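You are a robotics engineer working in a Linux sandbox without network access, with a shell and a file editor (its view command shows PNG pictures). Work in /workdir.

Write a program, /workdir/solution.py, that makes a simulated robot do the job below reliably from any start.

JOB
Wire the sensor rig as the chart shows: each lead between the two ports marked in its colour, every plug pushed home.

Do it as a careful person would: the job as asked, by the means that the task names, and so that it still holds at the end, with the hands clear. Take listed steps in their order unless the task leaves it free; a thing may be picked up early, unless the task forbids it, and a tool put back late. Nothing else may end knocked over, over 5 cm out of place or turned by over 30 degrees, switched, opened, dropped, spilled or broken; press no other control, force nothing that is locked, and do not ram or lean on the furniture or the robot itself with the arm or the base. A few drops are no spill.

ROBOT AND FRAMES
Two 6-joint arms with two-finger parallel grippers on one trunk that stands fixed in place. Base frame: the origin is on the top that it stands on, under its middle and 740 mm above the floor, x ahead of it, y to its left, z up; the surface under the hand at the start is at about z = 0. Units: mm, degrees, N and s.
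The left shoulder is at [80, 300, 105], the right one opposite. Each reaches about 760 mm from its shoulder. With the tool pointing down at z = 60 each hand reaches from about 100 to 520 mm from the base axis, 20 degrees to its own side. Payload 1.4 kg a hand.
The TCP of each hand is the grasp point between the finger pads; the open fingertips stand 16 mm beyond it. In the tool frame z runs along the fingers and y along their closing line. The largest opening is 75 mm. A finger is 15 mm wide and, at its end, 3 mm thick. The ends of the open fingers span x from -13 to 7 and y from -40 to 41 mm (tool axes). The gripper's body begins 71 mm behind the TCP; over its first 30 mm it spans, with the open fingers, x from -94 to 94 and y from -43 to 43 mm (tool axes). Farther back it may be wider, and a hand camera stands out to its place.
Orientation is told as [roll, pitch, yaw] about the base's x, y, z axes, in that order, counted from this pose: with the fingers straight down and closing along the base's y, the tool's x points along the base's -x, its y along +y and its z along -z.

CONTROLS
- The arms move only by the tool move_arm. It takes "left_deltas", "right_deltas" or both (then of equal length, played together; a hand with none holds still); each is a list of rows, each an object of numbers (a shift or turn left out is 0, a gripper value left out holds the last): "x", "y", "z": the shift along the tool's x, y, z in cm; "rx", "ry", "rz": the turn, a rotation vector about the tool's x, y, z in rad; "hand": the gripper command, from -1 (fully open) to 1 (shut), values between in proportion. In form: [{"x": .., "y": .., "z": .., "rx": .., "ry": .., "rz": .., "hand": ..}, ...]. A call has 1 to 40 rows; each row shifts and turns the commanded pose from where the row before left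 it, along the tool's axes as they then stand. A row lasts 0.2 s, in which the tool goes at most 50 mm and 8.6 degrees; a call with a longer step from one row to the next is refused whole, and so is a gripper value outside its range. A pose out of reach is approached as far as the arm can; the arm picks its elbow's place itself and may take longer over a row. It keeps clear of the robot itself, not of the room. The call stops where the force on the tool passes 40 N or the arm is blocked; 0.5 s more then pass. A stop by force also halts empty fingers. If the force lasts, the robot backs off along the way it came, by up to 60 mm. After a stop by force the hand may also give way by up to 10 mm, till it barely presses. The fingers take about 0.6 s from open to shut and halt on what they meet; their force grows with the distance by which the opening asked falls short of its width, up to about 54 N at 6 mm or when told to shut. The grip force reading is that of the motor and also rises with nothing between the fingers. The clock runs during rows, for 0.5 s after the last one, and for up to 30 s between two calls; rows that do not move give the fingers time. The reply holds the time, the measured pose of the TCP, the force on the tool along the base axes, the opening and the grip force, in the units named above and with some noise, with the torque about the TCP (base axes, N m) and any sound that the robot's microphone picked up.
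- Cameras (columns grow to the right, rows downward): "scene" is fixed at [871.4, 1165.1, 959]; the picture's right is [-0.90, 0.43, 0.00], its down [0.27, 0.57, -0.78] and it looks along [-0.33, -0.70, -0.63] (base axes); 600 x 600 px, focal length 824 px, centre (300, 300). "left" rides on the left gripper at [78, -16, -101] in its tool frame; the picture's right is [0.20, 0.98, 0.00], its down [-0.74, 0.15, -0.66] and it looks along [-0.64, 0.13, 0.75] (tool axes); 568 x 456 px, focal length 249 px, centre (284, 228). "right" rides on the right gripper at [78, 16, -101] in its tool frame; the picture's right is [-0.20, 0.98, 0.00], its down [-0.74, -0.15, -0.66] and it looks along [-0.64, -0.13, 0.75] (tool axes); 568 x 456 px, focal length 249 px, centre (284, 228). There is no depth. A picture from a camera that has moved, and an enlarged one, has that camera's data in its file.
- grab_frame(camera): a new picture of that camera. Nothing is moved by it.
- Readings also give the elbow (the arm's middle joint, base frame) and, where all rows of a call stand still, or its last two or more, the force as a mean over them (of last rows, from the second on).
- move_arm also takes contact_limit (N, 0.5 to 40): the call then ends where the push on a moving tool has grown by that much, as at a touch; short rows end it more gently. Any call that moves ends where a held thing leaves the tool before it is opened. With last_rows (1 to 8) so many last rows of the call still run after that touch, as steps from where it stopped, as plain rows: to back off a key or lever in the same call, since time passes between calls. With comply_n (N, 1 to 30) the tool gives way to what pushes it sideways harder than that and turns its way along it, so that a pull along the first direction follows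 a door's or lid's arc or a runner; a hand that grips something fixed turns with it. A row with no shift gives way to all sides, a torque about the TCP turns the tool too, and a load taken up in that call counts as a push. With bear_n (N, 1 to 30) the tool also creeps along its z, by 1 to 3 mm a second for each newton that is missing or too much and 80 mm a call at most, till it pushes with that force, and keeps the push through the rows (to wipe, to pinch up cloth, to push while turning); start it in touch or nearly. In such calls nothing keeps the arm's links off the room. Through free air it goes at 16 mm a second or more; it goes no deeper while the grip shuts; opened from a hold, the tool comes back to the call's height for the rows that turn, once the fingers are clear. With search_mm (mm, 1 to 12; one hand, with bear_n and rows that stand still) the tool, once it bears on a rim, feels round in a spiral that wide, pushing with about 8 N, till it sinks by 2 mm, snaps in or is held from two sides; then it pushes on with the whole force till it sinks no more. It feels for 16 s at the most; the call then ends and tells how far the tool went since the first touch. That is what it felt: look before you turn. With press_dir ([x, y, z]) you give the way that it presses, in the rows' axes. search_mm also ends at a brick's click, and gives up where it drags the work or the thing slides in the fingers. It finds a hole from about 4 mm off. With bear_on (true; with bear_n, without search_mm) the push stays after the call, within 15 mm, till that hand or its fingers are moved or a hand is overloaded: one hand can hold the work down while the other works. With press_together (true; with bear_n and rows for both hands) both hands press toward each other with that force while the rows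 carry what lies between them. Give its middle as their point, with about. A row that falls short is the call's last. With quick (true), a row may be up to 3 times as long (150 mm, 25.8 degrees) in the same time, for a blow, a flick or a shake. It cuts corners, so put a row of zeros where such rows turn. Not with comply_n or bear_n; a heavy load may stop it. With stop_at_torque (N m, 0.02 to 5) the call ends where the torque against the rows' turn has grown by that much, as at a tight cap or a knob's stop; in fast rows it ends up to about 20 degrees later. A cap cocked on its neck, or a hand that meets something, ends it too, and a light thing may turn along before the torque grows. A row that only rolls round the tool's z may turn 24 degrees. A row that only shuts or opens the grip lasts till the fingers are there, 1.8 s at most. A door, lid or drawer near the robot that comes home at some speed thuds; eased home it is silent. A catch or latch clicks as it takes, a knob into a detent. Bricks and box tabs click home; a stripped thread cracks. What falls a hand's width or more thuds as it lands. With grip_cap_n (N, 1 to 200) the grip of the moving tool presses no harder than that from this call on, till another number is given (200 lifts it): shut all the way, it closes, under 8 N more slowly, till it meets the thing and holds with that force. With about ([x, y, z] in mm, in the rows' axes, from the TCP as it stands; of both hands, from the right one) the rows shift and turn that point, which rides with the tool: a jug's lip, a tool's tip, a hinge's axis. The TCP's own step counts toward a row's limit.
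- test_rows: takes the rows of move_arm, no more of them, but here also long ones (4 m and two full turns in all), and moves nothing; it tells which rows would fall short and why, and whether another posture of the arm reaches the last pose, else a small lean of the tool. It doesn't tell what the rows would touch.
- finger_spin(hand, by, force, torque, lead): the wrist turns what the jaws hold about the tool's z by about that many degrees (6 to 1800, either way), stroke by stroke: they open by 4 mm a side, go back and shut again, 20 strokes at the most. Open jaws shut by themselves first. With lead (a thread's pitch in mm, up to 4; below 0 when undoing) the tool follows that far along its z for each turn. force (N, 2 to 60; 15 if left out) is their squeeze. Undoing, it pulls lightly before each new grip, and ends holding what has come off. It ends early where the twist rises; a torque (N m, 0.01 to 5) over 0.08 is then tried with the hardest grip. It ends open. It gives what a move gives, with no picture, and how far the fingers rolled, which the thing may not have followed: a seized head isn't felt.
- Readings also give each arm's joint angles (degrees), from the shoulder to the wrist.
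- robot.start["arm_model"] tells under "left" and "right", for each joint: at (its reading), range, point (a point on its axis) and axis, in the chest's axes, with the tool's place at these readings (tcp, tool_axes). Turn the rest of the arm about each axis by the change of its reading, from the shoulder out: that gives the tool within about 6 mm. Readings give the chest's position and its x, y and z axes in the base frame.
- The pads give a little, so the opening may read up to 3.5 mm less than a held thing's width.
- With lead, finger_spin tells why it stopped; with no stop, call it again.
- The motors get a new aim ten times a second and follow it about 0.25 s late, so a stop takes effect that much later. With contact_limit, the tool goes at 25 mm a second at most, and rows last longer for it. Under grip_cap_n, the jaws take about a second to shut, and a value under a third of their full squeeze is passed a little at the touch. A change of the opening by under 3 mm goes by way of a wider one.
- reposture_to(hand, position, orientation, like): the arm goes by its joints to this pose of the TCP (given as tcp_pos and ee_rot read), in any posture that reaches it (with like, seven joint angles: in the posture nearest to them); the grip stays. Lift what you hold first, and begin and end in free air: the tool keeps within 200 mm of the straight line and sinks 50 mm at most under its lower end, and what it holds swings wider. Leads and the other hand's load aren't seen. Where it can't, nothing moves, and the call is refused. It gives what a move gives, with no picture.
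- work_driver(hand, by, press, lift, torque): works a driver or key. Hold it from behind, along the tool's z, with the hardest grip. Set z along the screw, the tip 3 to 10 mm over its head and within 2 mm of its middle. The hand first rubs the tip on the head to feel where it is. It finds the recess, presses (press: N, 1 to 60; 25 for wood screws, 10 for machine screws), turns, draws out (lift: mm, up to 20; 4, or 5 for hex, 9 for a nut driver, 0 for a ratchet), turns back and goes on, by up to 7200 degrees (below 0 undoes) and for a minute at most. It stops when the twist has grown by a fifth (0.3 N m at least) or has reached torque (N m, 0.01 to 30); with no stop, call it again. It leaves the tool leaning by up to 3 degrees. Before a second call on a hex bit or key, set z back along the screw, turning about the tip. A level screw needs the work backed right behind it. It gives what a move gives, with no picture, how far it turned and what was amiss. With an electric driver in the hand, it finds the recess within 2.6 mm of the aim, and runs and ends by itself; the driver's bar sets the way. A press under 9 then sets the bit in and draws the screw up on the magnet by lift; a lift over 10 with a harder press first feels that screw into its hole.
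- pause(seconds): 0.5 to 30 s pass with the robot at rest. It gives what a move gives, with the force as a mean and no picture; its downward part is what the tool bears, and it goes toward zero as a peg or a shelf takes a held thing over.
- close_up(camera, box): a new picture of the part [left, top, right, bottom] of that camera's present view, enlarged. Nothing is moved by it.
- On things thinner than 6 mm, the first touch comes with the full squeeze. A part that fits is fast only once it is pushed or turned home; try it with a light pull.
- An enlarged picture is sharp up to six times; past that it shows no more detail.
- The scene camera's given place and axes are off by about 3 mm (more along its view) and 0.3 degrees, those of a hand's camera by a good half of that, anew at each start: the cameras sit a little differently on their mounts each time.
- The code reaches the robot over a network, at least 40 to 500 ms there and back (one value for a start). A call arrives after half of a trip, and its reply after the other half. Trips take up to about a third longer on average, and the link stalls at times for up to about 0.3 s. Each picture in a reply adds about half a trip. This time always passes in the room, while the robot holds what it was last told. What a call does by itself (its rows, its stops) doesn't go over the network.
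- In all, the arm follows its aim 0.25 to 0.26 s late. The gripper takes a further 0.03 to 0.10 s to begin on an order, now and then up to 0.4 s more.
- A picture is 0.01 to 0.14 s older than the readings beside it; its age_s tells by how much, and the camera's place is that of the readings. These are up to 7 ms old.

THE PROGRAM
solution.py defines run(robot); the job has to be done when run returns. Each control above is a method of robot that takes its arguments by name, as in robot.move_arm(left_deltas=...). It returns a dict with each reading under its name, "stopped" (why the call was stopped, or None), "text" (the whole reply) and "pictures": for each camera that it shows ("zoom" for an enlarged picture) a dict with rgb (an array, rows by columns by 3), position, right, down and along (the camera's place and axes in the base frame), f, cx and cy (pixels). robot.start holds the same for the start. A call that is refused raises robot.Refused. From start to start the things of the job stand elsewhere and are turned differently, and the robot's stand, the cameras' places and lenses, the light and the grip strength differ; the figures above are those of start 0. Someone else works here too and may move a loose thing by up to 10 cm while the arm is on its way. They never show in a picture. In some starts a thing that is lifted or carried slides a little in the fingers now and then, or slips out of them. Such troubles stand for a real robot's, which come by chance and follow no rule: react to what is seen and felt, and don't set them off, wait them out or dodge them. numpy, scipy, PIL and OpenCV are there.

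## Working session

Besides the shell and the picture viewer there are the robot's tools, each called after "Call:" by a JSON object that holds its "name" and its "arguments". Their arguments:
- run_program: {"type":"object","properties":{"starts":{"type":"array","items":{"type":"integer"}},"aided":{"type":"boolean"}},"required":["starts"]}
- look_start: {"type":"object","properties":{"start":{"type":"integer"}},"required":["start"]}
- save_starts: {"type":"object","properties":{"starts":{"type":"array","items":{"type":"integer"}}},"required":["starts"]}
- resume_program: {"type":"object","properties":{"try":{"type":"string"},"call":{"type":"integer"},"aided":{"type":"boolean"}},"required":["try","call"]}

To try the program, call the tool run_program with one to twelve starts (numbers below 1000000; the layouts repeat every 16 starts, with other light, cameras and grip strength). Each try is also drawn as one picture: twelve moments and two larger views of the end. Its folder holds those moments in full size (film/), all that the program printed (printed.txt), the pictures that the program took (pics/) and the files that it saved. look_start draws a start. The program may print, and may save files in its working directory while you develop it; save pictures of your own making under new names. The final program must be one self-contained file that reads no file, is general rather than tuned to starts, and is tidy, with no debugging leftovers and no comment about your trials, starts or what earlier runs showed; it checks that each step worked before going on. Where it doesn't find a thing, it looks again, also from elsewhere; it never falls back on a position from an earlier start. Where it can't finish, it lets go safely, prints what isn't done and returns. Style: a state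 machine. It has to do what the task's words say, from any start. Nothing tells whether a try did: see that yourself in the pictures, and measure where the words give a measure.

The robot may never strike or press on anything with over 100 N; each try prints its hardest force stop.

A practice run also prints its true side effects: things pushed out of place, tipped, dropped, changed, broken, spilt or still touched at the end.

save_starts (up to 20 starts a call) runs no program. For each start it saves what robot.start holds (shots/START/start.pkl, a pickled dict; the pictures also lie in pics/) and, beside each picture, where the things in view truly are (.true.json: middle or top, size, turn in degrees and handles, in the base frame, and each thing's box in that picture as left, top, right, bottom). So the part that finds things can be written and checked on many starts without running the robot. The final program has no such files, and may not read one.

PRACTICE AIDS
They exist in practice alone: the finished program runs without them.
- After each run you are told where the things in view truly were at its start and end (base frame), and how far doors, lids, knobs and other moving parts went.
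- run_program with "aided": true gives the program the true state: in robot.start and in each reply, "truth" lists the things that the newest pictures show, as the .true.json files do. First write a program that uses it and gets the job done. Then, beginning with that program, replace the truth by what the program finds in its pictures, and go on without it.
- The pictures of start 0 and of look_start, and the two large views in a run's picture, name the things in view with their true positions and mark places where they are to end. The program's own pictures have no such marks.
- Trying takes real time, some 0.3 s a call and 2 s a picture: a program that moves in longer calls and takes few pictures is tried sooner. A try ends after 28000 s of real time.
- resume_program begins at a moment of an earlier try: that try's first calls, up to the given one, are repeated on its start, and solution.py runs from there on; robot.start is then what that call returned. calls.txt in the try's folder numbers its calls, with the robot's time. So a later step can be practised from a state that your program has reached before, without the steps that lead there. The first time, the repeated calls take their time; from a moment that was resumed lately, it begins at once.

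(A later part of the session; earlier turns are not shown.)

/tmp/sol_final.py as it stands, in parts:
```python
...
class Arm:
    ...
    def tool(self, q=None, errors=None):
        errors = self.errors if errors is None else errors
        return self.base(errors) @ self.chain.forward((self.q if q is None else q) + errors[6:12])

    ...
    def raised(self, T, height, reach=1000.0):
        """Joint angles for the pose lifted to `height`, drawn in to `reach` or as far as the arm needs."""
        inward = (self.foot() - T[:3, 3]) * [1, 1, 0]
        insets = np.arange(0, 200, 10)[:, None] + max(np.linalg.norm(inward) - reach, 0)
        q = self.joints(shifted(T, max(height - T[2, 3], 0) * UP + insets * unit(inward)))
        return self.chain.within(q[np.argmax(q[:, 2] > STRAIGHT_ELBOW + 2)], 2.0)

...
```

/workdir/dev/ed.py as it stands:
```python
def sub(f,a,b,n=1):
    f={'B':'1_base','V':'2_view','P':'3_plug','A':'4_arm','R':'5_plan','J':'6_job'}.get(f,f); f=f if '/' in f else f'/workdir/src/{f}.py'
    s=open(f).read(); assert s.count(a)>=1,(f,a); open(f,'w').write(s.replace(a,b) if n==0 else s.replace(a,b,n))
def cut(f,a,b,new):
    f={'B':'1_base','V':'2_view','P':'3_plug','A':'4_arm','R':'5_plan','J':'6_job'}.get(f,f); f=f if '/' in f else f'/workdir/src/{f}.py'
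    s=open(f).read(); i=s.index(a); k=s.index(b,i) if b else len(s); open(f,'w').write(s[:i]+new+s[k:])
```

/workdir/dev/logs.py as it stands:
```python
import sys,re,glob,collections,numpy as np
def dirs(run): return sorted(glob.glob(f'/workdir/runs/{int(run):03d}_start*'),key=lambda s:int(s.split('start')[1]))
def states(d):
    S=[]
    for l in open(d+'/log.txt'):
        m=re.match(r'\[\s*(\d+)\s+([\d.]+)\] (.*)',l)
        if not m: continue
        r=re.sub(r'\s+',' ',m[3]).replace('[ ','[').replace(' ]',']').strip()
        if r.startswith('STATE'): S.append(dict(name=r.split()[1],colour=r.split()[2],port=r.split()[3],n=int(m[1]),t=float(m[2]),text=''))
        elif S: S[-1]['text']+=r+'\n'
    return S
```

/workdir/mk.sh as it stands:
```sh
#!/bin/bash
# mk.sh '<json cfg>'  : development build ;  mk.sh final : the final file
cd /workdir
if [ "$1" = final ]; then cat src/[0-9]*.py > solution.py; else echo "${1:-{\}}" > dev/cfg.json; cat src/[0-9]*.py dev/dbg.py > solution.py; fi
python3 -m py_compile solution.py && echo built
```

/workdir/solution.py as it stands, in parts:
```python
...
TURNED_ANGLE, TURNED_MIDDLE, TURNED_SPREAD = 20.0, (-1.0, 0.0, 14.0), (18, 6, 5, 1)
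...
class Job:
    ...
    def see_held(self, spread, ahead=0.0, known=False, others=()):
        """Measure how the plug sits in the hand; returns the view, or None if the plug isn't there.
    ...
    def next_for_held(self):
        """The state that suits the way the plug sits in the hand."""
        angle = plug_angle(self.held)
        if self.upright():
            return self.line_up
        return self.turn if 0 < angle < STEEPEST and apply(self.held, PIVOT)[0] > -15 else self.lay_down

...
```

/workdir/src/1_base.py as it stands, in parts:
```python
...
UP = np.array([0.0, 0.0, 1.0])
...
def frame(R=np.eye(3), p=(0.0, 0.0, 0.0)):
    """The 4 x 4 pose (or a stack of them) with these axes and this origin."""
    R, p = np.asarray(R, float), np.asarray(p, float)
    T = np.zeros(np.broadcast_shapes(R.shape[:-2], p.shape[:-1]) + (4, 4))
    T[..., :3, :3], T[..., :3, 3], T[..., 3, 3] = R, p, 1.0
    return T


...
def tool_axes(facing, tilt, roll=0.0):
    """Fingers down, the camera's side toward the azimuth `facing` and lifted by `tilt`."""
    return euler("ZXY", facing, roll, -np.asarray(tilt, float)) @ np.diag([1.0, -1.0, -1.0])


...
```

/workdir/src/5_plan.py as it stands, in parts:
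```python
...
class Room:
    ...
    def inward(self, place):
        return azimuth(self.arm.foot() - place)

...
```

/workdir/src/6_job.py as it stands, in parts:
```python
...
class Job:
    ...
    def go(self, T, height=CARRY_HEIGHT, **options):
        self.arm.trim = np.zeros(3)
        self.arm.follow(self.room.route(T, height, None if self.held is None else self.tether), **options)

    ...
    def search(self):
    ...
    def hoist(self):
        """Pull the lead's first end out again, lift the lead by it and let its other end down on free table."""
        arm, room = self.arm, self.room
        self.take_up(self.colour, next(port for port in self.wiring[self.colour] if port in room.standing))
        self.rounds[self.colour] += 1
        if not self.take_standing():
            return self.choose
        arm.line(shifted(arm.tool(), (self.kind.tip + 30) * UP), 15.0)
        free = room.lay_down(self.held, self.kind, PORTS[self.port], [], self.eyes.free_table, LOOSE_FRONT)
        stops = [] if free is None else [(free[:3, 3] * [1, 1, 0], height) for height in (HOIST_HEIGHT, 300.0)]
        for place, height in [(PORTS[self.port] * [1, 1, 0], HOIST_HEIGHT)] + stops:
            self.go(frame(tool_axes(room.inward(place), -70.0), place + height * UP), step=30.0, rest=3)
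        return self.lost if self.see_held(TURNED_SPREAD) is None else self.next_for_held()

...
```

```bash
cd /workdir/dev; cat > e52.py <<'E'
from ed import *
sub('J','''            self.go(frame(tool_axes(room.inward(place), -70.0), place + height * UP), step=30.0, rest=3)
''','''            aloft = arm.raised(frame(tool_axes(room.inward(place), -70.0), place), height)
            self.go(arm.tool(aloft), step=30.0, rest=3)
''')
E
python3 e52.py; cd ..; sed -n '/def choose/,/def take_up/p;/def inspect/,/def shake_off/p' src/6_job.py; ./mk.sh '{"film":false,"by":{"15":{"only":["blue"],"hoist":["blue"]},"3":{"only":["blue"],"hoist":["blue"]},"5":{"only":["yellow"],"hoist":["yellow"]},"0":{"only":["yellow"],"hoist":["yellow"]}}}'
```

```text
    def choose(self):
        """Take up the next open port; check the standing plugs when one has come loose, and at the end."""
        todo = [(colour, port) for colour, port in self.open_ports() if self.rounds[colour] < MOST_ROUNDS]
        loose = self.popped() > 0
        if loose and self.heard("pop", self.inspected) or not todo and self.heard("snap", self.inspected):
            return self.inspect
        if self.due and (loose or not todo):
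            return self.retake
        if not todo:
            return self.inspect if self.checks_left else self.finish
        self.take_up(*todo[0])
        self.rounds[self.colour] += 1
        return self.search

    def take_up(self, colour, port):
    def inspect(self):
        """Decide which standing plugs are due to be pressed again.

        The lifted ones come first.  If a plug has gone in or come out since the last look, all
        follow, and those of the long leads last, since the hand tugs at these from other ports.
        """
        since, changed = len(self.sounds), self.heard("snap", self.inspected) or self.heard("pop", self.inspected)
        seen = self.see_lifts()
        lifts = [(seen.get(port, UNSEEN_LIFT * changed), port) for port in self.room.standing]
        self.due = [(lift, port) for lift, port in sorted(lifts, reverse=True) if lift > LIFTED]
        if changed:
            self.due += [(0.0, port) for ports in in_order(self.wiring).values() for port in ports]
            self.checks_left = MOST_CHECKS
        else:
            self.checks_left = self.checks_left - 1 if self.due else 0
        self.inspected = since
        return self.choose

    def take_standing(self, lift=0.0):
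        """Take hold of the plug that stands in the port; False if the fingers don't find it."""
        arm, kind = self.arm, self.kind
        for angle in (5.0, 20.0):
            held = frame(euler("Y", angle - 90), TURNED_MIDDLE)
            home = self.room.seating(held, kind, self.port, self.refused["facing"])
            if home is None:
                continue
            self.go(shifted(home, (lift + 45) * UP), opening=kind.width + 20)
            arm.line(shifted(home, lift * UP), 10.0, rest=1)
            arm.settle(1.0)
            arm.grip(0.0, GENTLE)
            if arm.opening > kind.thickness - 3.5:
                arm.grip(0.0, FIRM)
                self.held = held
                del self.room.standing[self.port]
                return True
            self.refused["facing"].append(azimuth(home[:3, 0]))
            self.withdraw()
        if self.popped() > 0:
            del self.room.standing[self.port]
        return False

    def retake(self):
        """Press the next due plug home again: a tug at its lead draws it up without a sound."""
        lift, port = self.due.pop(0)
        if port not in self.room.standing or self.retakes[port] >= MOST_RETAKES:
            return self.choose
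        self.take_up(self.room.standing[port], port)
        self.retakes[port] += 1
        if not self.take_standing(lift):
            return self.choose
        self.arm.press(RESEATING_FORCE)
        return self.release

    def hoist(self):
        """Pull the lead's first end out again, lift the lead by it and let its other end down on free table."""
        arm, room = self.arm, self.room
        self.take_up(self.colour, next(port for port in self.wiring[self.colour] if port in room.standing))
        self.rounds[self.colour] += 1
        if not self.take_standing():
            return self.choose
        arm.line(shifted(arm.tool(), (self.kind.tip + 30) * UP), 15.0)
        free = room.lay_down(self.held, self.kind, PORTS[self.port], [], self.eyes.free_table, LOOSE_FRONT)
        stops = [] if free is None else [(free[:3, 3] * [1, 1, 0], height) for height in (HOIST_HEIGHT, 300.0)]
        for place, height in [(PORTS[self.port] * [1, 1, 0], HOIST_HEIGHT)] + stops:
            aloft = arm.raised(frame(tool_axes(room.inward(place), -70.0), place), height)
            self.go(arm.tool(aloft), step=30.0, rest=3)
        return self.lost if self.see_held(TURNED_SPREAD) is None else self.next_for_held()

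    def shake_off(self):
built
```

Call:
{"name": "run_program", "arguments": {"starts": [15,3,5,0], "aided": true}}

```text
start 15: the program ran to its end; ended at 280 s after 140 calls; force stops 0; side effects: none; picture: runs/052_start15/film.png
truly, at the start (base frame, mm): blue lead middle [390.0, 510.0, 3.0]; blue plug middle [318.0, 417.0, 5.0], turned -28.0 degrees; blue plug middle [353.0, 399.0, 5.0], turned -28.0 degrees; yellow lead middle [578.0, 382.0, 3.0]; yellow plug middle [477.0, 317.0, 6.0], turned -48.0 degrees; yellow plug middle [504.0, 287.0, 6.0], turned -48.0 degrees; red lead middle [645.0, 346.0, 3.0]; red plug middle [544.0, 283.0, 6.0], turned -48.0 degrees; red plug middle [571.0, 254.0, 6.0], turned -48.0 degrees; green lead middle [-68.0, 78.0, 3.0]; green plug middle [26.0, 165.0, 7.0], turned -56.0 degrees; green plug middle [48.0, 131.0, 7.0], turned -56.0 degrees; purple lead middle [14.0, -126.0, 3.0]; purple plug middle [108.0, -55.0, 5.0], turned -63.0 degrees; purple plug middle [126.0, -90.0, 5.0], turned -63.0 degrees; orange lead middle [243.0, -290.0, 3.0]
truly, at the end (base frame, mm): blue lead middle [372.0, 161.0, 71.0]; blue plug middle [317.0, 74.0, 56.0], turned -46.0 degrees; blue plug middle [361.0, 250.0, 56.0], turned -46.0 degrees; yellow lead middle [574.0, 389.0, 3.0]; yellow plug middle [449.0, 358.0, 6.0], turned -67.0 degrees; yellow plug middle [504.0, 287.0, 6.0], turned -48.0 degrees; red lead middle [645.0, 346.0, 3.0]; red plug middle [544.0, 283.0, 6.0], turned -48.0 degrees; red plug middle [571.0, 254.0, 6.0], turned -48.0 degrees; green lead middle [-68.0, 78.0, 3.0]; green plug middle [26.0, 165.0, 7.0], turned -56.0 degrees; green plug middle [48.0, 131.0, 7.0], turned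 -56.0 degrees; purple lead middle [14.0, -126.0, 3.0]; purple plug middle [108.0, -55.0, 5.0], turned -63.0 degrees; purple plug middle [126.0, -90.0, 5.0], turned -63.0 degrees; orange lead middle [243.0, -290.0, 3.0]
plugs 2 popped 0 rounds 4 sim 280s real 419s cpu 10s

start 3: the program ran to its end; ended at 269 s after 182 calls; force stops 0; side effects: none; picture: runs/052_start3/film.png
truly, at the start (base frame, mm): blue lead middle [506.0, 504.0, 3.0]; blue plug middle [397.0, 461.0, 5.0], turned -59.0 degrees; blue plug middle [417.0, 427.0, 5.0], turned -59.0 degrees; yellow lead middle [644.0, 488.0, 3.0]; yellow plug middle [564.0, 399.0, 6.0], turned -33.0 degrees; yellow plug middle [597.0, 378.0, 6.0], turned -33.0 degrees; red lead middle [700.0, 371.0, 3.0]; red plug middle [595.0, 317.0, 6.0], turned -53.0 degrees; red plug middle [619.0, 285.0, 6.0], turned -53.0 degrees; green plug middle [118.0, 101.0, 7.0], turned -43.0 degrees; purple lead middle [140.0, -52.0, 3.0]; purple plug middle [232.0, 21.0, 5.0], turned -62.0 degrees; purple plug middle [251.0, -15.0, 5.0], turned -62.0 degrees; orange lead middle [292.0, -188.0, 3.0]; orange plug middle [330.0, -74.0, 6.0], turned -28.0 degrees; orange plug middle [365.0, -92.0, 6.0], turned -28.0 degrees
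truly, at the end (base frame, mm): blue lead middle [389.0, 224.0, 78.0]; blue plug middle [387.0, 144.0, 56.0], turned -45.0 degrees; blue plug middle [430.0, 321.0, 56.0], turned 135.0 degrees; yellow lead middle [645.0, 488.0, 3.0]; yellow plug middle [570.0, 396.0, 6.0], turned -27.0 degrees; yellow plug middle [597.0, 378.0, 6.0], turned -33.0 degrees; red lead middle [700.0, 371.0, 3.0]; red plug middle [595.0, 317.0, 6.0], turned -53.0 degrees; red plug middle [619.0, 285.0, 6.0], turned -53.0 degrees; green lead middle [18.0, 22.0, 3.0]; green plug middle [89.0, 128.0, 7.0], turned -43.0 degrees; green plug middle [118.0, 101.0, 7.0], turned -43.0 degrees; purple lead middle [140.0, -52.0, 3.0]; purple plug middle [232.0, 21.0, 5.0], turned -62.0 degrees; purple plug middle [251.0, -15.0, 5.0], turned -62.0 degrees; orange lead middle [292.0, -188.0, 3.0]
plugs 2 popped 0 rounds 4 sim 269s real 445s cpu 12s

start 5: the program ran to its end; ended at 263 s after 160 calls; force stops 0; side effects: none; picture: runs/052_start5/film.png
truly, at the start (base frame, mm): blue lead middle [518.0, 460.0, 3.0]; blue plug middle [416.0, 402.0, 5.0], turned -51.0 degrees; blue plug middle [442.0, 371.0, 5.0], turned -51.0 degrees; yellow lead middle [579.0, 368.0, 3.0]; yellow plug middle [473.0, 312.0, 6.0], turned -53.0 degrees; yellow plug middle [497.0, 280.0, 6.0], turned -53.0 degrees; red lead middle [634.0, 315.0, 3.0]; red plug middle [531.0, 257.0, 6.0], turned -51.0 degrees; green lead middle [-22.0, -8.0, 3.0]; green plug middle [33.0, 108.0, 7.0], turned -34.0 degrees; green plug middle [66.0, 85.0, 7.0], turned -34.0 degrees; purple lead middle [85.0, -138.0, 3.0]; purple plug middle [181.0, -70.0, 5.0], turned -64.0 degrees; purple plug middle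 [198.0, -106.0, 5.0], turned -64.0 degrees; orange lead middle [165.0, -280.0, 3.0]; orange plug middle [220.0, -173.0, 6.0], turned -37.0 degrees
truly, at the end (base frame, mm): blue lead middle [518.0, 460.0, 3.0]; blue plug middle [416.0, 402.0, 5.0], turned -51.0 degrees; blue plug middle [441.0, 371.0, 5.0], turned -51.0 degrees; yellow lead middle [393.0, 215.0, 45.0]; yellow plug middle [326.0, 216.0, 53.0], turned -96.0 degrees; yellow plug middle [384.0, 141.0, 53.0], turned -62.0 degrees; red lead middle [634.0, 315.0, 3.0]; red plug middle [531.0, 257.0, 6.0], turned -51.0 degrees; red plug middle [556.0, 226.0, 6.0], turned -51.0 degrees; green lead middle [-22.0, -8.0, 3.0]; green plug middle [33.0, 108.0, 7.0], turned -34.0 degrees; green plug middle [66.0, 85.0, 7.0], turned -34.0 degrees; purple lead middle [85.0, -138.0, 3.0]; purple plug middle [181.0, -70.0, 5.0], turned -64.0 degrees; purple plug middle [198.0, -106.0, 5.0], turned -64.0 degrees; orange lead middle [165.0, -280.0, 3.0]
plugs 2 popped 0 rounds 4 sim 263s real 441s cpu 10s

start 0: the program ran to its end; ended at 285 s after 147 calls; force stops 0; side effects: none; picture: runs/052_start0/film.png
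truly, at the start (base frame, mm): blue lead middle [433.0, 585.0, 3.0]; blue plug middle [380.0, 481.0, 5.0], turned -18.0 degrees; blue plug middle [418.0, 469.0, 5.0], turned -18.0 degrees; yellow lead middle [617.0, 454.0, 3.0]; yellow plug middle [531.0, 371.0, 6.0], turned -37.0 degrees; yellow plug middle [563.0, 347.0, 6.0], turned -37.0 degrees; red lead middle [678.0, 392.0, 3.0]; red plug middle [584.0, 321.0, 6.0], turned -43.0 degrees; red plug middle [613.0, 294.0, 6.0], turned -43.0 degrees; green lead middle [10.0, 70.0, 3.0]; green plug middle [90.0, 171.0, 7.0], turned -47.0 degrees; green plug middle [117.0, 141.0, 7.0], turned -47.0 degrees; purple lead middle [98.0, -18.0, 3.0]; purple plug middle [206.0, 29.0, 5.0], turned -76.0 degrees; purple plug middle [215.0, -10.0, 5.0], turned -76.0 degrees; orange lead middle [145.0, -150.0, 3.0]
truly, at the end (base frame, mm): blue lead middle [433.0, 585.0, 3.0]; blue plug middle [380.0, 481.0, 5.0], turned -18.0 degrees; blue plug middle [418.0, 469.0, 5.0], turned -18.0 degrees; yellow lead middle [461.0, 294.0, 50.0]; yellow plug middle [397.0, 287.0, 53.0], turned -34.0 degrees; yellow plug middle [455.0, 212.0, 53.0], turned -86.0 degrees; red lead middle [678.0, 392.0, 3.0]; red plug middle [584.0, 321.0, 6.0], turned -43.0 degrees; red plug middle [613.0, 294.0, 6.0], turned -43.0 degrees; purple lead middle [98.0, -18.0, 3.0]; purple plug middle [206.0, 29.0, 5.0], turned -76.0 degrees; purple plug middle [215.0, -10.0, 5.0], turned -76.0 degrees; orange lead middle [145.0, -150.0, 3.0]; orange plug middle [233.0, -70.0, 6.0], turned -57.0 degrees; orange plug middle [255.0, -103.0, 6.0], turned -57.0 degrees
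plugs 2 popped 0 rounds 4 sim 285s real 491s cpu 10s
```

```bash
cd /workdir/dev; python3 - <<'E'
from logs import *
for d in dirs(52):
    S=states(d); print(d[-8:],' '.join(s['name'][:5] for s in S))
    for s in S:
        if s['name']=='hoist': print('   ',[l[:75] for l in s['text'].split('\n') if 'move' in l or 'SHORT' in l][-3:])
E
```

```text
2_start0 prepa find_ calib study choos searc pick turn line_ touch push line_ touch push relea choos searc hoist line_ touch push relea choos searc pick turn line_ touch push relea choos inspe choos retak relea choos retak relea choos inspe choos finis repor
    ['move [-72.1 44.9 449.9] az -58 el -70 roll 0 err [-2.6 0. -5.9] 1.2deg o 9.', 'move [16.5 -156.4 449.9] az -48 el -70 roll 0 err [-0.6 0.3 -2.] 0.2deg o 9', 'move [16.5 -156.4 299.9] az -48 el -70 roll 0 err [0. 0.2 -3.5] 0.6deg o 9.']
2_start3 prepa find_ calib study choos searc pick turn line_ touch push relea choos searc hoist lost lay_d pick turn line_ touch push relea choos searc pick searc pick turn line_ touch push relea choos inspe choos retak relea choos retak relea choos inspe choos finis repor
    ['move [-132. -49.2 450.] az -42 el -70 roll 0 err [-2.1 -0.1 -4.] 1.0deg o 1', 'move [58.3 -159. 450.] az -57 el -70 roll 0 err [-0.3 -0.1 -0.3] 0.5deg o 1', 'move [58.3 -159. 300.] az -57 el -70 roll 0 err [0.7 -0.2 -2.1] 0.8deg o 15']
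2_start5 prepa find_ calib study choos searc pick turn line_ touch push relea choos searc hoist line_ touch push relea choos searc pick turn back_ lost searc pick turn line_ touch push relea choos inspe choos retak relea choos retak relea choos inspe choos finis repor
    ['move [-71.9 44.9 450.] az -70 el -70 roll -0 err [-1.4 1.4 -4.2] 1.0deg o 9', 'move [-80.2 -155. 450.] az -47 el -70 roll -0 err [-1.2 1.3 -3.1] 0.7deg o ', 'move [-80.2 -155. 300.] az -47 el -70 roll -0 err [-0. 0.8 -1.5] 0.8deg o 9']
_start15 prepa find_ calib study choos searc pick turn line_ touch push relea choos searc hoist line_ touch push relea choos searc pick turn line_ touch push line_ touch push relea choos inspe choos retak relea choos retak relea choos inspe choos finis repor
    ['move [-132. -49. 450.] az -54 el -70 roll -0 err [-1.2 1. -5.2] 1.1deg o 16', 'move [-80.9 -158.1 450.] az -47 el -70 roll -0 err [-1. 0.7 -3.1] 0.4deg o ', 'move [-80.9 -158.1 300.] az -47 el -70 roll -0 err [-0.3 -0.5 -3.] 0.7deg o']
```

```bash
cd /workdir/dev; python3 - <<'E'
from logs import *
for r in (43,47,52):
  for d in dirs(r):
    S=states(d)
    for i,s in enumerate(S[:-1]):
        if s['name']=='hoist' and S[i+1]['name']=='lost':
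            print(d[-12:],s['n'],S[i+1]['n']); print('\n'.join('    '+l[:130] for l in s['text'].split('\n') if re.search('move|grip|held|heard',l)))
E
```

```text
/043_start20 600 604
    move [-27.1 43.7 113.5] az -157 el -10 roll 0 err [-0.8 -1.2 -2.4] 0.3deg o 31.60
    move [-27.1 43.7 68.5] az -157 el -10 roll 0 err [-1.2 -0.1 1.6] 0.5deg o 31.60
    move [-27.1 43.7 68.5] az -157 el -10 roll 0 err [-0.7 0.3 0.3] 0.5deg o 31.60
    grip 0.00 60.00 -> 0.00
/043_start25 657 667
    move [87.4 -49. 113.5] az 0 el -10 roll -0 err [-3. 2.2 1.2] 0.2deg o 37.00
    move [87.4 -49. 68.5] az 0 el -10 roll -0 err [-1.1 2.3 0.8] 0.5deg o 37.00
    move [87.4 -49. 68.5] az 0 el -10 roll -0 err [-0.4 1.3 -0.8] 0.4deg o 37.00
    move [87.4 -49. 68.5] az 0 el -10 roll -0 err [-0.6 0.8 -0.5] 0.4deg o 37.00
    grip 0.00 60.00 -> 15.90
    heard pop
    move [86.8 -47.9 107.] az -0 el -10 roll -1 err [-0.7 -1.1 -4.9] 0.6deg o 15.90 tip [82.9 -49.1 64.5]
    move [84. -48.9 450.] az -75 el -70 roll -0 err [-2. 0.4 -4.3] 0.8deg o 15.90 tip [73.1 -15.6 429.4]
    move [275.5 -117.8 450.] az -124 el -70 roll -0 err [0.5 -0.2 -3.2] 0.7deg o 15.90 tip [295.2 -89.7 430.7]
    move [275.5 -117.8 300.] az -124 el -70 roll -0 err [-1.8 0.8 -3.] 0.4deg o 15.90 tip [292.6 -88.5 280.9]
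    held v667 q 0.00 phi 10>12.2 c [-3.4 1.8 18.5] tip [1.7 1.8 41.9] o 15.90 (0.7s) sc 37 T dz -0.2 dxy [-6. 15.] tilt 57.4/58
/047_start99 604 613
    move [86.2 -49. 113.9] az 0 el -5 roll 0 err [-1.5 2.3 -1.7] 0.4deg o 37.40
    move [86.2 -49. 68.9] az 0 el -5 roll 0 err [-0.5 1.6 1.7] 0.3deg o 37.40
    move [86.2 -49. 68.9] az 0 el -5 roll 0 err [-0.1 0.1 -0.5] 0.3deg o 37.40
    grip 0.00 60.00 -> 16.10
    heard pop
    move [86.3 -47.8 107.1] az -0 el -5 roll -0 err [0.9 -0.1 -3.5] 0.5deg o 16.10 tip [85. -48.1 65.8]
    heard pop, pop, pop
    move [84. -49. 450.] az -74 el -70 roll -0 err [5.1 0.1 -2.] 1.9deg o 16.70 tip [80.6 -15. 433.3]
    move [-58.1 -255.3 450.] az -12 el -70 roll -0 err [0.1 7.7 -4.2] 1.7deg o 16.60 tip [-92. -239.3 431.1]
    move [-58.1 -255.3 300.] az -12 el -70 roll -0 err [1.7 7.8 -3.9] 2.0deg o 16.60 tip [-90.4 -239.2 281.2]
    held v613 q 0.00 phi 5>0.5 c [-1. 0.9 12.7] tip [-0.8 0.9 36.7] o 16.60 (1.1s) sc 38 T dz -1.6 dxy [-13. 6.] tilt 68.1/62
047_start102 863 868
    move [26.2 45. 113.9] az 0 el -5 roll 0 err [1.5 1.8 -0.6] 0.3deg o 37.00
    move [26.2 45. 68.9] az 0 el -5 roll 0 err [1.8 0.1 5.5] 0.4deg o 37.00
    move [26.2 45. 68.9] az 0 el -5 roll 0 err [2. -1.8 3.9] 0.6deg o 37.00
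    move [26.2 45. 68.9] az 0 el -5 roll 0 err [2.4 -1.5 3.5] 0.9deg o 37.00
    grip 0.00 60.00 -> 0.00
s/052_start3 55 66
    move [-129.8 -49.1 113.9] az -0 el -5 roll 0 err [-0.2 2.2 -1.8] 0.5deg o 37.10
    move [-129.8 -49.1 68.9] az -0 el -5 roll 0 err [0.1 0.3 -1.2] 0.4deg o 37.10
    move [-129.8 -49.1 68.9] az -0 el -5 roll 0 err [0.6 0.5 -1.1] 0.4deg o 37.10
    move [-129.8 -49.1 68.9] az -0 el -5 roll 0 err [0.7 0.8 -0.4] 0.4deg o 37.10
    grip 0.00 7.00 -> 17.00
    grip 0.00 60.00 -> 15.70
    heard pop
    move [-130. -48.7 108.] az -0 el -5 roll 0 err [-0.8 0.3 -1.2] 0.2deg o 15.70 tip [-132.8 -48.7 68.9]
    move [-132. -49.2 450.] az -42 el -70 roll 0 err [-2.1 -0.1 -4.] 1.0deg o 15.70 tip [-160.4 -26.1 431.5]
    move [58.3 -159. 450.] az -57 el -70 roll 0 err [-0.3 -0.1 -0.3] 0.5deg o 15.70 tip [38.9 -129.6 435.6]
    move [58.3 -159. 300.] az -57 el -70 roll 0 err [0.7 -0.2 -2.1] 0.8deg o 15.70 tip [39.7 -129.9 283.4]
    held v66 q 0.02 phi 5>3.3 c [-3.5 1. 20.8] tip [-2.1 1. 44.8] o 15.70 (0.3s) sc 43 T dz -0.7 dxy [-16. 18.] tilt 65.8/67
```

```bash
cd /workdir/dev; python3 - <<'E'
from ed import *
sub('J','''        return self.lost if self.see_held(TURNED_SPREAD) is None else self.next_for_held()''','''        return self.lost if self.see_held(TURNED_SPREAD, known=True) is None else self.next_for_held()''')
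E
cd ..; awk 'length>120{print FILENAME": "FNR": "length}' src/*.py; ./mk.sh final; cp -r src src_053; cp solution.py final_053.txt; grep -c "cfg.json\|truth" solution.py
```

```text
built
0
```

Call:
{"name": "run_program", "arguments": {"starts": [144,145,147,149,150,151,152,153,154,155,157,159], "aided": false}}

```text
start 144: the program ran to its end; ended at 1521 s after 1012 calls; force stops 0; side effects: none; picture: runs/053_start144/film.png
truly, at the start (base frame, mm): blue lead middle [433.0, 585.0, 3.0]; blue plug middle [380.0, 481.0, 5.0], turned -18.0 degrees; blue plug middle [418.0, 469.0, 5.0], turned -18.0 degrees; yellow lead middle [617.0, 454.0, 3.0]; yellow plug middle [531.0, 371.0, 6.0], turned -37.0 degrees; yellow plug middle [563.0, 347.0, 6.0], turned -37.0 degrees; red lead middle [678.0, 392.0, 3.0]; red plug middle [584.0, 321.0, 6.0], turned -43.0 degrees; red plug middle [613.0, 294.0, 6.0], turned -43.0 degrees; green lead middle [10.0, 70.0, 3.0]; green plug middle [90.0, 171.0, 7.0], turned -47.0 degrees; green plug middle [117.0, 141.0, 7.0], turned -47.0 degrees; purple lead middle [98.0, -18.0, 3.0]; purple plug middle [206.0, 29.0, 5.0], turned -76.0 degrees; purple plug middle [215.0, -10.0, 5.0], turned -76.0 degrees; orange lead middle [145.0, -150.0, 3.0]
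truly, at the end (base frame, mm): blue lead middle [446.0, 227.0, 78.0]; blue plug middle [387.0, 145.0, 56.0], turned -45.0 degrees; blue plug middle [431.0, 321.0, 56.0], turned -45.0 degrees; yellow lead middle [381.0, 221.0, 54.0]; yellow plug middle [397.0, 287.0, 53.0], turned 179.0 degrees; yellow plug middle [455.0, 212.0, 53.0], turned -28.0 degrees; red lead middle [362.0, 196.0, 46.0]; red plug middle [355.0, 245.0, 55.0], turned -144.0 degrees; red plug middle [421.0, 178.0, 56.0], turned -56.0 degrees; green lead middle [292.0, 146.0, 59.0]; green plug middle [353.0, 111.0, 45.0], turned 14.0 degrees; green plug middle [321.0, 211.0, 45.0], turned -149.0 degrees; purple lead middle [407.0, 180.0, 58.0]; purple plug middle [489.0, 246.0, 56.0], turned 134.0 degrees; purple plug middle [279.0, 169.0, 56.0], turned 136.0 degrees; orange lead middle [243.0, 103.0, 58.0]

start 145: the program ran to its end; ended at 2539 s after 1652 calls; force stops 4, the hardest at 45 N; side effects: none; picture: runs/053_start145/film.png
truly, at the start (base frame, mm): blue lead middle [522.0, 567.0, 3.0]; blue plug middle [433.0, 490.0, 5.0], turned -39.0 degrees; blue plug middle [464.0, 465.0, 5.0], turned -39.0 degrees; yellow lead middle [633.0, 482.0, 3.0]; yellow plug middle [554.0, 392.0, 6.0], turned -32.0 degrees; yellow plug middle [588.0, 371.0, 6.0], turned -32.0 degrees; red lead middle [680.0, 386.0, 3.0]; red plug middle [590.0, 310.0, 6.0], turned -40.0 degrees; red plug middle [620.0, 284.0, 6.0], turned -40.0 degrees; green plug middle [93.0, 91.0, 7.0], turned -50.0 degrees; green plug middle [119.0, 60.0, 7.0], turned -50.0 degrees; purple lead middle [89.0, -43.0, 3.0]; purple plug middle [186.0, 32.0, 5.0], turned -57.0 degrees; purple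 plug middle [195.0, -8.0, 5.0], turned -55.0 degrees; orange lead middle [145.0, -126.0, 3.0]; orange plug middle [227.0, -43.0, 6.0], turned -54.0 degrees
truly, at the end (base frame, mm): blue lead middle [372.0, 219.0, 72.0]; blue plug middle [386.0, 144.0, 57.0], turned -45.0 degrees; blue plug middle [431.0, 322.0, 56.0], turned 136.0 degrees; yellow lead middle [423.0, 254.0, 63.0]; yellow plug middle [455.0, 212.0, 53.0], turned -129.0 degrees; yellow plug middle [397.0, 287.0, 53.0], turned -40.0 degrees; red lead middle [411.0, 239.0, 47.0]; red plug middle [354.0, 245.0, 56.0], turned 158.0 degrees; red plug middle [422.0, 178.0, 56.0], turned 144.0 degrees; green lead middle [320.0, 146.0, 67.0]; green plug middle [321.0, 211.0, 45.0], turned 0.0 degrees; green plug middle [354.0, 110.0, 45.0], turned -36.0 degrees; purple lead middle [394.0, 224.0, 69.0]; purple plug middle [489.0, 246.0, 56.0], turned -46.0 degrees; purple plug middle [279.0, 168.0, 56.0], turned -45.0 degrees; orange lead middle [268.0, 149.0, 81.0]

start 147: the program ran to its end; ended at 1635 s after 1024 calls; force stops 0; side effects: none; picture: runs/053_start147/film.png
truly, at the start (base frame, mm): blue lead middle [506.0, 504.0, 3.0]; blue plug middle [397.0, 461.0, 5.0], turned -59.0 degrees; blue plug middle [417.0, 427.0, 5.0], turned -59.0 degrees; yellow lead middle [644.0, 488.0, 3.0]; yellow plug middle [564.0, 399.0, 6.0], turned -33.0 degrees; yellow plug middle [597.0, 378.0, 6.0], turned -33.0 degrees; red lead middle [700.0, 371.0, 3.0]; red plug middle [595.0, 317.0, 6.0], turned -53.0 degrees; red plug middle [619.0, 285.0, 6.0], turned -53.0 degrees; green lead middle [18.0, 22.0, 3.0]; green plug middle [89.0, 128.0, 7.0], turned -43.0 degrees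; green plug middle [118.0, 101.0, 7.0], turned -43.0 degrees; purple lead middle [140.0, -52.0, 3.0]; purple plug middle [232.0, 21.0, 5.0], turned -62.0 degrees; purple plug middle [251.0, -15.0, 5.0], turned -62.0 degrees; orange lead middle [292.0, -188.0, 3.0]
truly, at the end (base frame, mm): blue lead middle [453.0, 230.0, 73.0]; blue plug middle [387.0, 145.0, 56.0], turned -44.0 degrees; blue plug middle [431.0, 321.0, 56.0], turned -45.0 degrees; yellow lead middle [455.0, 297.0, 54.0]; yellow plug middle [397.0, 287.0, 53.0], turned -35.0 degrees; yellow plug middle [455.0, 212.0, 53.0], turned 1.0 degrees; red lead middle [384.0, 162.0, 64.0]; red plug middle [421.0, 179.0, 56.0], turned -13.0 degrees; red plug middle [355.0, 245.0, 56.0], turned -33.0 degrees; green lead middle [290.0, 142.0, 59.0]; green plug middle [353.0, 110.0, 45.0], turned 11.0 degrees; green plug middle [321.0, 211.0, 46.0], turned -160.0 degrees; purple lead middle [397.0, 232.0, 82.0]; purple plug middle [488.0, 247.0, 56.0], turned 136.0 degrees; purple plug middle [279.0, 169.0, 56.0], turned -44.0 degrees; orange lead middle [286.0, 145.0, 70.0]

start 149: the program ran to its end; ended at 1537 s after 1032 calls; force stops 0; side effects: none; picture: runs/053_start149/film.png
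truly, at the start (base frame, mm): blue lead middle [518.0, 460.0, 3.0]; blue plug middle [416.0, 402.0, 5.0], turned -51.0 degrees; blue plug middle [442.0, 371.0, 5.0], turned -51.0 degrees; yellow lead middle [579.0, 368.0, 3.0]; yellow plug middle [473.0, 312.0, 6.0], turned -53.0 degrees; yellow plug middle [497.0, 280.0, 6.0], turned -53.0 degrees; red lead middle [634.0, 315.0, 3.0]; red plug middle [531.0, 257.0, 6.0], turned -51.0 degrees; red plug middle [556.0, 226.0, 6.0], turned -51.0 degrees; green lead middle [-22.0, -8.0, 3.0]; green plug middle [33.0, 108.0, 7.0], turned -34.0 degrees; green plug middle [66.0, 85.0, 7.0], turned -34.0 degrees; purple lead middle [85.0, -138.0, 3.0]; purple plug middle [181.0, -70.0, 5.0], turned -64.0 degrees; purple plug middle [198.0, -106.0, 5.0], turned -64.0 degrees; orange lead middle [165.0, -280.0, 3.0]
truly, at the end (base frame, mm): blue lead middle [385.0, 158.0, 72.0]; blue plug middle [317.0, 74.0, 56.0], turned -45.0 degrees; blue plug middle [361.0, 249.0, 56.0], turned -45.0 degrees; yellow lead middle [375.0, 202.0, 59.0]; yellow plug middle [384.0, 142.0, 54.0], turned 56.0 degrees; yellow plug middle [327.0, 216.0, 53.0], turned 75.0 degrees; red lead middle [285.0, 134.0, 59.0]; red plug middle [285.0, 174.0, 55.0], turned -177.0 degrees; green lead middle [240.0, 40.0, 68.0]; green plug middle [283.0, 40.0, 45.0], turned -4.0 degrees; green plug middle [250.0, 140.0, 45.0], turned -60.0 degrees; purple lead middle [320.0, 129.0, 96.0]; purple plug middle [417.0, 176.0, 56.0], turned 135.0 degrees; purple plug middle [208.0, 98.0, 56.0], turned -44.0 degrees; orange lead middle [169.0, 36.0, 66.0]; orange plug middle [174.0, 64.0, 53.0], turned -22.0 degrees

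start 150: the program ran to its end; ended at 1052 s after 729 calls; force stops 0; side effects: none; picture: runs/053_start150/film.png
truly, at the start (base frame, mm): blue lead middle [395.0, 432.0, 3.0]; blue plug middle [290.0, 378.0, 5.0], turned -53.0 degrees; blue plug middle [314.0, 346.0, 5.0], turned -53.0 degrees; yellow lead middle [565.0, 406.0, 3.0]; yellow plug middle [470.0, 324.0, 6.0], turned -44.0 degrees; yellow plug middle [503.0, 310.0, 6.0], turned -46.0 degrees; red lead middle [624.0, 333.0, 4.0]; red plug middle [546.0, 247.0, 6.0], turned 135.0 degrees; red plug middle [575.0, 231.0, 6.0], turned 162.0 degrees; green lead middle [-40.0, 20.0, 3.0]; green plug middle [44.0, 117.0, 7.0], turned -50.0 degrees; green plug middle [70.0, 86.0, 7.0], turned -50.0 degrees; purple lead middle [104.0, -164.0, 4.0]; purple plug middle [166.0, -65.0, 5.0], turned -40.0 degrees; purple plug middle [196.0, -91.0, 5.0], turned -44.0 degrees; orange lead middle [117.0, -217.0, 3.0]
truly, at the end (base frame, mm): blue lead middle [377.0, 136.0, 67.0]; blue plug middle [316.0, 74.0, 56.0], turned -45.0 degrees; blue plug middle [360.0, 251.0, 56.0], turned -46.0 degrees; yellow lead middle [395.0, 180.0, 68.0]; yellow plug middle [384.0, 142.0, 53.0], turned -114.0 degrees; yellow plug middle [326.0, 216.0, 53.0], turned -38.0 degrees; red lead middle [364.0, 181.0, 59.0]; red plug middle [284.0, 174.0, 55.0], turned 57.0 degrees; red plug middle [350.0, 108.0, 56.0], turned 142.0 degrees; green lead middle [325.0, 82.0, 55.0]; green plug middle [283.0, 40.0, 45.0], turned 33.0 degrees; green plug middle [250.0, 140.0, 45.0], turned -66.0 degrees; purple lead middle [313.0, 164.0, 70.0]; purple plug middle [419.0, 176.0, 56.0], turned -45.0 degrees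; purple plug middle [208.0, 98.0, 56.0], turned -45.0 degrees; orange lead middle [210.0, 58.0, 68.0]

start 151: the program ran to its end; ended at 1288 s after 814 calls; force stops 0; side effects: none; picture: runs/053_start151/film.png
truly, at the start (base frame, mm): blue lead middle [491.0, 529.0, 3.0]; blue plug middle [398.0, 458.0, 5.0], turned -43.0 degrees; blue plug middle [427.0, 431.0, 5.0], turned -43.0 degrees; yellow lead middle [649.0, 465.0, 3.0]; yellow plug middle [558.0, 387.0, 6.0], turned -40.0 degrees; yellow plug middle [588.0, 362.0, 6.0], turned -40.0 degrees; red lead middle [713.0, 397.0, 3.0]; red plug middle [615.0, 331.0, 6.0], turned -46.0 degrees; red plug middle [642.0, 302.0, 6.0], turned -46.0 degrees; green lead middle [70.0, -28.0, 3.0]; green plug middle [129.0, 85.0, 7.0], turned -37.0 degrees; green plug middle [162.0, 62.0, 7.0], turned -37.0 degrees; purple lead middle [188.0, -102.0, 3.0]; purple plug middle [248.0, -1.0, 5.0], turned -41.0 degrees; purple plug middle [278.0, -28.0, 5.0], turned -41.0 degrees; orange lead middle [260.0, -204.0, 3.0]
truly, at the end (base frame, mm): blue lead middle [453.0, 231.0, 65.0]; blue plug middle [388.0, 145.0, 57.0], turned -45.0 degrees; blue plug middle [431.0, 321.0, 56.0], turned -44.0 degrees; yellow lead middle [461.0, 290.0, 49.0]; yellow plug middle [397.0, 287.0, 53.0], turned -72.0 degrees; yellow plug middle [455.0, 212.0, 53.0], turned -23.0 degrees; red lead middle [354.0, 184.0, 53.0]; red plug middle [356.0, 245.0, 56.0], turned -158.0 degrees; red plug middle [423.0, 178.0, 56.0], turned -53.0 degrees; green lead middle [276.0, 129.0, 63.0]; green plug middle [321.0, 211.0, 45.0], turned -5.0 degrees; green plug middle [354.0, 110.0, 46.0], turned -59.0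 degrees; purple lead middle [413.0, 187.0, 77.0]; purple plug middle [489.0, 246.0, 56.0], turned -45.0 degrees; purple plug middle [279.0, 168.0, 56.0], turned -45.0 degrees; orange lead middle [282.0, 115.0, 99.0]

start 152: the program ran to its end; ended at 1436 s after 943 calls; force stops 0; side effects: none; picture: runs/053_start152/film.png
truly, at the start (base frame, mm): blue lead middle [542.0, 431.0, 4.0]; blue plug middle [431.0, 391.0, 5.0], turned -60.0 degrees; blue plug middle [451.0, 357.0, 5.0], turned -59.0 degrees; yellow lead middle [566.0, 382.0, 4.0]; yellow plug middle [473.0, 310.0, 6.0], turned -43.0 degrees; yellow plug middle [498.0, 280.0, 6.0], turned -42.0 degrees; red lead middle [657.0, 275.0, 3.0]; red plug middle [549.0, 229.0, 6.0], turned -57.0 degrees; red plug middle [570.0, 195.0, 6.0], turned -57.0 degrees; green lead middle [-35.0, 55.0, 3.0]; green plug middle [28.0, 166.0, 7.0], turned -39.0 degrees; green plug middle [60.0, 141.0, 7.0], turned -39.0 degrees; purple lead middle [47.0, -132.0, 4.0]; purple plug middle [124.0, -34.0, 5.0], turned -45.0 degrees; orange lead middle [54.0, -193.0, 4.0]; orange plug middle [144.0, -138.0, 6.0], turned -80.0 degrees
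truly, at the end (base frame, mm): blue lead middle [376.0, 166.0, 74.0]; blue plug middle [360.0, 251.0, 56.0], turned -45.0 degrees; blue plug middle [316.0, 75.0, 56.0], turned 134.0 degrees; yellow lead middle [414.0, 165.0, 57.0]; yellow plug middle [327.0, 216.0, 53.0], turned -91.0 degrees; yellow plug middle [385.0, 141.0, 53.0], turned -34.0 degrees; red lead middle [355.0, 180.0, 60.0]; red plug middle [351.0, 108.0, 55.0], turned -40.0 degrees; red plug middle [284.0, 174.0, 55.0], turned 13.0 degrees; green lead middle [240.0, 42.0, 66.0]; green plug middle [283.0, 40.0, 45.0], turned -23.0 degrees; green plug middle [250.0, 140.0, 45.0], turned -50.0 degrees; purple lead middle [324.0, 103.0, 73.0]; purple plug middle [419.0, 175.0, 56.0], turned 136.0 degrees; purple plug middle [208.0, 98.0, 56.0], turned -45.0 degrees; orange lead middle [174.0, 19.0, 58.0]

start 153: the program ran to its end; ended at 1676 s after 1090 calls; force stops 1, the hardest at 40 N; side effects: none; picture: runs/053_start153/film.png
truly, at the start (base frame, mm): blue lead middle [551.0, 544.0, 3.0]; blue plug middle [461.0, 469.0, 5.0], turned -41.0 degrees; blue plug middle [491.0, 443.0, 5.0], turned -41.0 degrees; yellow lead middle [692.0, 438.0, 3.0]; yellow plug middle [575.0, 409.0, 6.0], turned -70.0 degrees; yellow plug middle [592.0, 374.0, 6.0], turned -63.0 degrees; red lead middle [647.0, 333.0, 4.0]; red plug middle [613.0, 218.0, 6.0], turned -10.0 degrees; red plug middle [651.0, 217.0, 6.0], turned -4.0 degrees; green lead middle [85.0, -49.0, 4.0]; green plug middle [108.0, 77.0, 7.0], turned -19.0 degrees; green plug middle [145.0, 63.0, 7.0], turned -20.0 degrees; purple lead middle [114.0, -99.0, 4.0]; purple plug middle [175.0, 1.0, 5.0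], turned -41.0 degrees; purple plug middle [205.0, -25.0, 5.0], turned -41.0 degrees; orange lead middle [198.0, -123.0, 3.0]
truly, at the end (base frame, mm): blue lead middle [455.0, 235.0, 83.0]; blue plug middle [388.0, 145.0, 56.0], turned -46.0 degrees; blue plug middle [431.0, 322.0, 56.0], turned -44.0 degrees; yellow lead middle [460.0, 294.0, 48.0]; yellow plug middle [455.0, 212.0, 53.0], turned -25.0 degrees; red lead middle [371.0, 236.0, 64.0]; red plug middle [355.0, 245.0, 56.0], turned 23.0 degrees; red plug middle [422.0, 177.0, 56.0], turned 34.0 degrees; green lead middle [360.0, 198.0, 69.0]; green plug middle [321.0, 211.0, 45.0], turned -41.0 degrees; green plug middle [354.0, 110.0, 45.0], turned -42.0 degrees; purple lead middle [378.0, 205.0, 86.0]; purple plug middle [489.0, 246.0, 56.0], turned -45.0 degrees; purple plug middle [278.0, 168.0, 56.0], turned 136.0 degrees; orange lead middle [336.0, 160.0, 85.0]; orange plug middle [320.0, 76.0, 53.0], turned -35.0 degrees

start 154: the program ran to its end; ended at 1620 s after 1062 calls; force stops 1, the hardest at 40 N; side effects: none; picture: runs/053_start154/film.png
truly, at the start (base frame, mm): blue lead middle [560.0, 509.0, 3.0]; blue plug middle [478.0, 426.0, 5.0], turned -35.0 degrees; blue plug middle [510.0, 403.0, 5.0], turned -35.0 degrees; yellow lead middle [634.0, 461.0, 3.0]; yellow plug middle [544.0, 381.0, 6.0], turned -39.0 degrees; yellow plug middle [575.0, 356.0, 6.0], turned -39.0 degrees; red lead middle [721.0, 377.0, 3.0]; red plug middle [611.0, 334.0, 6.0], turned -59.0 degrees; red plug middle [632.0, 300.0, 6.0], turned -59.0 degrees; green lead middle [7.0, 42.0, 3.0]; green plug middle [121.0, 99.0, 7.0], turned -72.0 degrees; green plug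 middle [133.0, 61.0, 7.0], turned -72.0 degrees; purple lead middle [194.0, -105.0, 3.0]; purple plug middle [247.0, 0.0, 5.0], turned -36.0 degrees; purple plug middle [279.0, -24.0, 5.0], turned -36.0 degrees; orange lead middle [305.0, -140.0, 3.0]
truly, at the end (base frame, mm): blue lead middle [471.0, 219.0, 60.0]; blue plug middle [387.0, 145.0, 56.0], turned 136.0 degrees; blue plug middle [431.0, 322.0, 56.0], turned 135.0 degrees; yellow lead middle [448.0, 292.0, 73.0]; yellow plug middle [397.0, 287.0, 53.0], turned -45.0 degrees; yellow plug middle [455.0, 213.0, 53.0], turned 65.0 degrees; red lead middle [351.0, 182.0, 53.0]; red plug middle [355.0, 245.0, 56.0], turned -159.0 degrees; red plug middle [422.0, 177.0, 56.0], turned -54.0 degrees; green lead middle [284.0, 165.0, 70.0]; green plug middle [353.0, 110.0, 45.0], turned -169.0 degrees; green plug middle [321.0, 211.0, 45.0], turned -31.0 degrees; purple lead middle [415.0, 197.0, 66.0]; purple plug middle [489.0, 246.0, 56.0], turned 134.0 degrees; purple plug middle [279.0, 168.0, 56.0], turned -43.0 degrees; orange lead middle [238.0, 77.0, 52.0]

start 155: the program ran to its end; ended at 1068 s after 718 calls; force stops 0; side effects: none; picture: runs/053_start155/film.png
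truly, at the start (base frame, mm): blue lead middle [452.0, 424.0, 3.0]; blue plug middle [336.0, 410.0, 5.0], turned -73.0 degrees; blue plug middle [347.0, 371.0, 5.0], turned -73.0 degrees; yellow lead middle [536.0, 377.0, 3.0]; yellow plug middle [445.0, 299.0, 6.0], turned -40.0 degrees; yellow plug middle [476.0, 273.0, 6.0], turned -40.0 degrees; red lead middle [638.0, 251.0, 3.0]; red plug middle [522.0, 228.0, 6.0], turned -69.0 degrees; green lead middle [-19.0, 58.0, 3.0]; green plug middle [72.0, 148.0, 7.0], turned -54.0 degrees; green plug middle [96.0, 115.0, 7.0], turned -54.0 degrees; purple lead middle [32.0, -129.0, 3.0]; purple plug middle [124.0, -54.0, 5.0], turned -61.0 degrees; purple plug middle [143.0, -89.0, 5.0], turned -61.0 degrees; orange lead middle [104.0, -217.0, 3.0]; orange plug middle [169.0, -116.0, 6.0], turned -42.0 degrees
truly, at the end (base frame, mm): blue lead middle [388.0, 155.0, 63.0]; blue plug middle [317.0, 74.0, 56.0], turned -45.0 degrees; blue plug middle [360.0, 250.0, 56.0], turned -45.0 degrees; yellow lead middle [392.0, 222.0, 53.0]; yellow plug middle [384.0, 142.0, 53.0], turned -128.0 degrees; yellow plug middle [326.0, 216.0, 53.0], turned -38.0 degrees; red lead middle [361.0, 183.0, 61.0]; red plug middle [284.0, 174.0, 55.0], turned 36.0 degrees; green lead middle [227.0, 55.0, 58.0]; green plug middle [283.0, 40.0, 45.0], turned 2.0 degrees; green plug middle [250.0, 140.0, 45.0], turned -53.0 degrees; purple lead middle [348.0, 134.0, 79.0]; purple plug middle [418.0, 175.0, 56.0], turned 134.0 degrees; purple plug middle [208.0, 99.0, 56.0], turned -44.0 degrees; orange lead middle [168.0, 14.0, 65.0]; orange plug middle [174.0, 64.0, 53.0], turned 16.0 degrees

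start 157: the program ran to its end; ended at 1750 s after 1169 calls; force stops 0; side effects: none; picture: runs/053_start157/film.png
truly, at the start (base frame, mm): blue lead middle [501.0, 535.0, 3.0]; blue plug middle [408.0, 464.0, 5.0], turned -43.0 degrees; blue plug middle [437.0, 436.0, 5.0], turned -43.0 degrees; yellow lead middle [641.0, 487.0, 3.0]; yellow plug middle [588.0, 379.0, 6.0], turned -35.0 degrees; red lead middle [674.0, 298.0, 3.0]; red plug middle [638.0, 186.0, 6.0], turned -8.0 degrees; red plug middle [677.0, 180.0, 6.0], turned -8.0 degrees; green lead middle [14.0, 56.0, 3.0]; green plug middle [99.0, 151.0, 7.0], turned -51.0 degrees; green plug middle [124.0, 120.0, 7.0], turned -50.0 degrees; purple lead middle [114.0, -65.0, 3.0]; purple plug middle [197.0, 19.0, 5.0], turned -54.0 degrees; purple plug middle [220.0, -14.0, 5.0], turned -54.0 degrees; orange lead middle [166.0, -130.0, 3.0]; orange plug middle [252.0, -46.0, 6.0], turned -55.0 degrees
truly, at the end (base frame, mm): blue lead middle [421.0, 226.0, 69.0]; blue plug middle [431.0, 321.0, 56.0], turned -45.0 degrees; blue plug middle [387.0, 145.0, 56.0], turned 135.0 degrees; yellow lead middle [472.0, 289.0, 56.0]; yellow plug middle [455.0, 212.0, 54.0], turned -108.0 degrees; yellow plug middle [397.0, 287.0, 53.0], turned -22.0 degrees; red lead middle [433.0, 241.0, 52.0]; red plug middle [356.0, 245.0, 56.0], turned 127.0 degrees; red plug middle [421.0, 178.0, 56.0], turned -120.0 degrees; green lead middle [378.0, 156.0, 60.0]; green plug middle [353.0, 110.0, 45.0], turned 48.0 degrees; green plug middle [321.0, 211.0, 45.0], turned -58.0 degrees; purple lead middle [419.0, 208.0, 78.0]; purple plug middle [279.0, 169.0, 56.0], turned -44.0 degrees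; purple plug middle [488.0, 247.0, 56.0], turned 135.0 degrees; orange lead middle [156.0, -104.0, 3.0]
Not done: the orange plug is not home in port 6.
Not done: the orange plug is not home in port 12.

start 159: the program ran to its end; ended at 1291 s after 731 calls; force stops 0; side effects: none; picture: runs/053_start159/film.png
truly, at the start (base frame, mm): blue lead middle [390.0, 510.0, 3.0]; blue plug middle [318.0, 417.0, 5.0], turned -28.0 degrees; blue plug middle [353.0, 399.0, 5.0], turned -28.0 degrees; yellow lead middle [578.0, 382.0, 3.0]; yellow plug middle [477.0, 317.0, 6.0], turned -48.0 degrees; yellow plug middle [504.0, 287.0, 6.0], turned -48.0 degrees; red lead middle [645.0, 346.0, 3.0]; red plug middle [544.0, 283.0, 6.0], turned -48.0 degrees; red plug middle [571.0, 254.0, 6.0], turned -48.0 degrees; green lead middle [-68.0, 78.0, 3.0]; green plug middle [26.0, 165.0, 7.0], turned -56.0 degrees; green plug middle [48.0, 131.0, 7.0], turned -56.0 degrees; purple lead middle [14.0, -126.0, 3.0]; purple plug middle [108.0, -55.0, 5.0], turned -63.0 degrees; purple plug middle [126.0, -90.0, 5.0], turned -63.0 degrees; orange lead middle [243.0, -290.0, 3.0]
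truly, at the end (base frame, mm): blue lead middle [379.0, 148.0, 76.0]; blue plug middle [316.0, 74.0, 57.0], turned -44.0 degrees; blue plug middle [360.0, 251.0, 57.0], turned -45.0 degrees; yellow lead middle [331.0, 165.0, 51.0]; yellow plug middle [326.0, 217.0, 53.0], turned -157.0 degrees; yellow plug middle [385.0, 141.0, 53.0], turned -53.0 degrees; red lead middle [286.0, 113.0, 48.0]; red plug middle [285.0, 174.0, 56.0], turned -144.0 degrees; red plug middle [351.0, 108.0, 56.0], turned -33.0 degrees; green lead middle [241.0, 40.0, 66.0]; green plug middle [283.0, 40.0, 45.0], turned -6.0 degrees; green plug middle [250.0, 140.0, 45.0], turned -49.0 degrees; purple lead middle [320.0, 172.0, 90.0]; purple plug middle [418.0, 176.0, 56.0], turned 135.0 degrees; purple plug middle [208.0, 98.0, 56.0], turned 135.0 degrees; orange lead middle [211.0, 57.0, 71.0]
```

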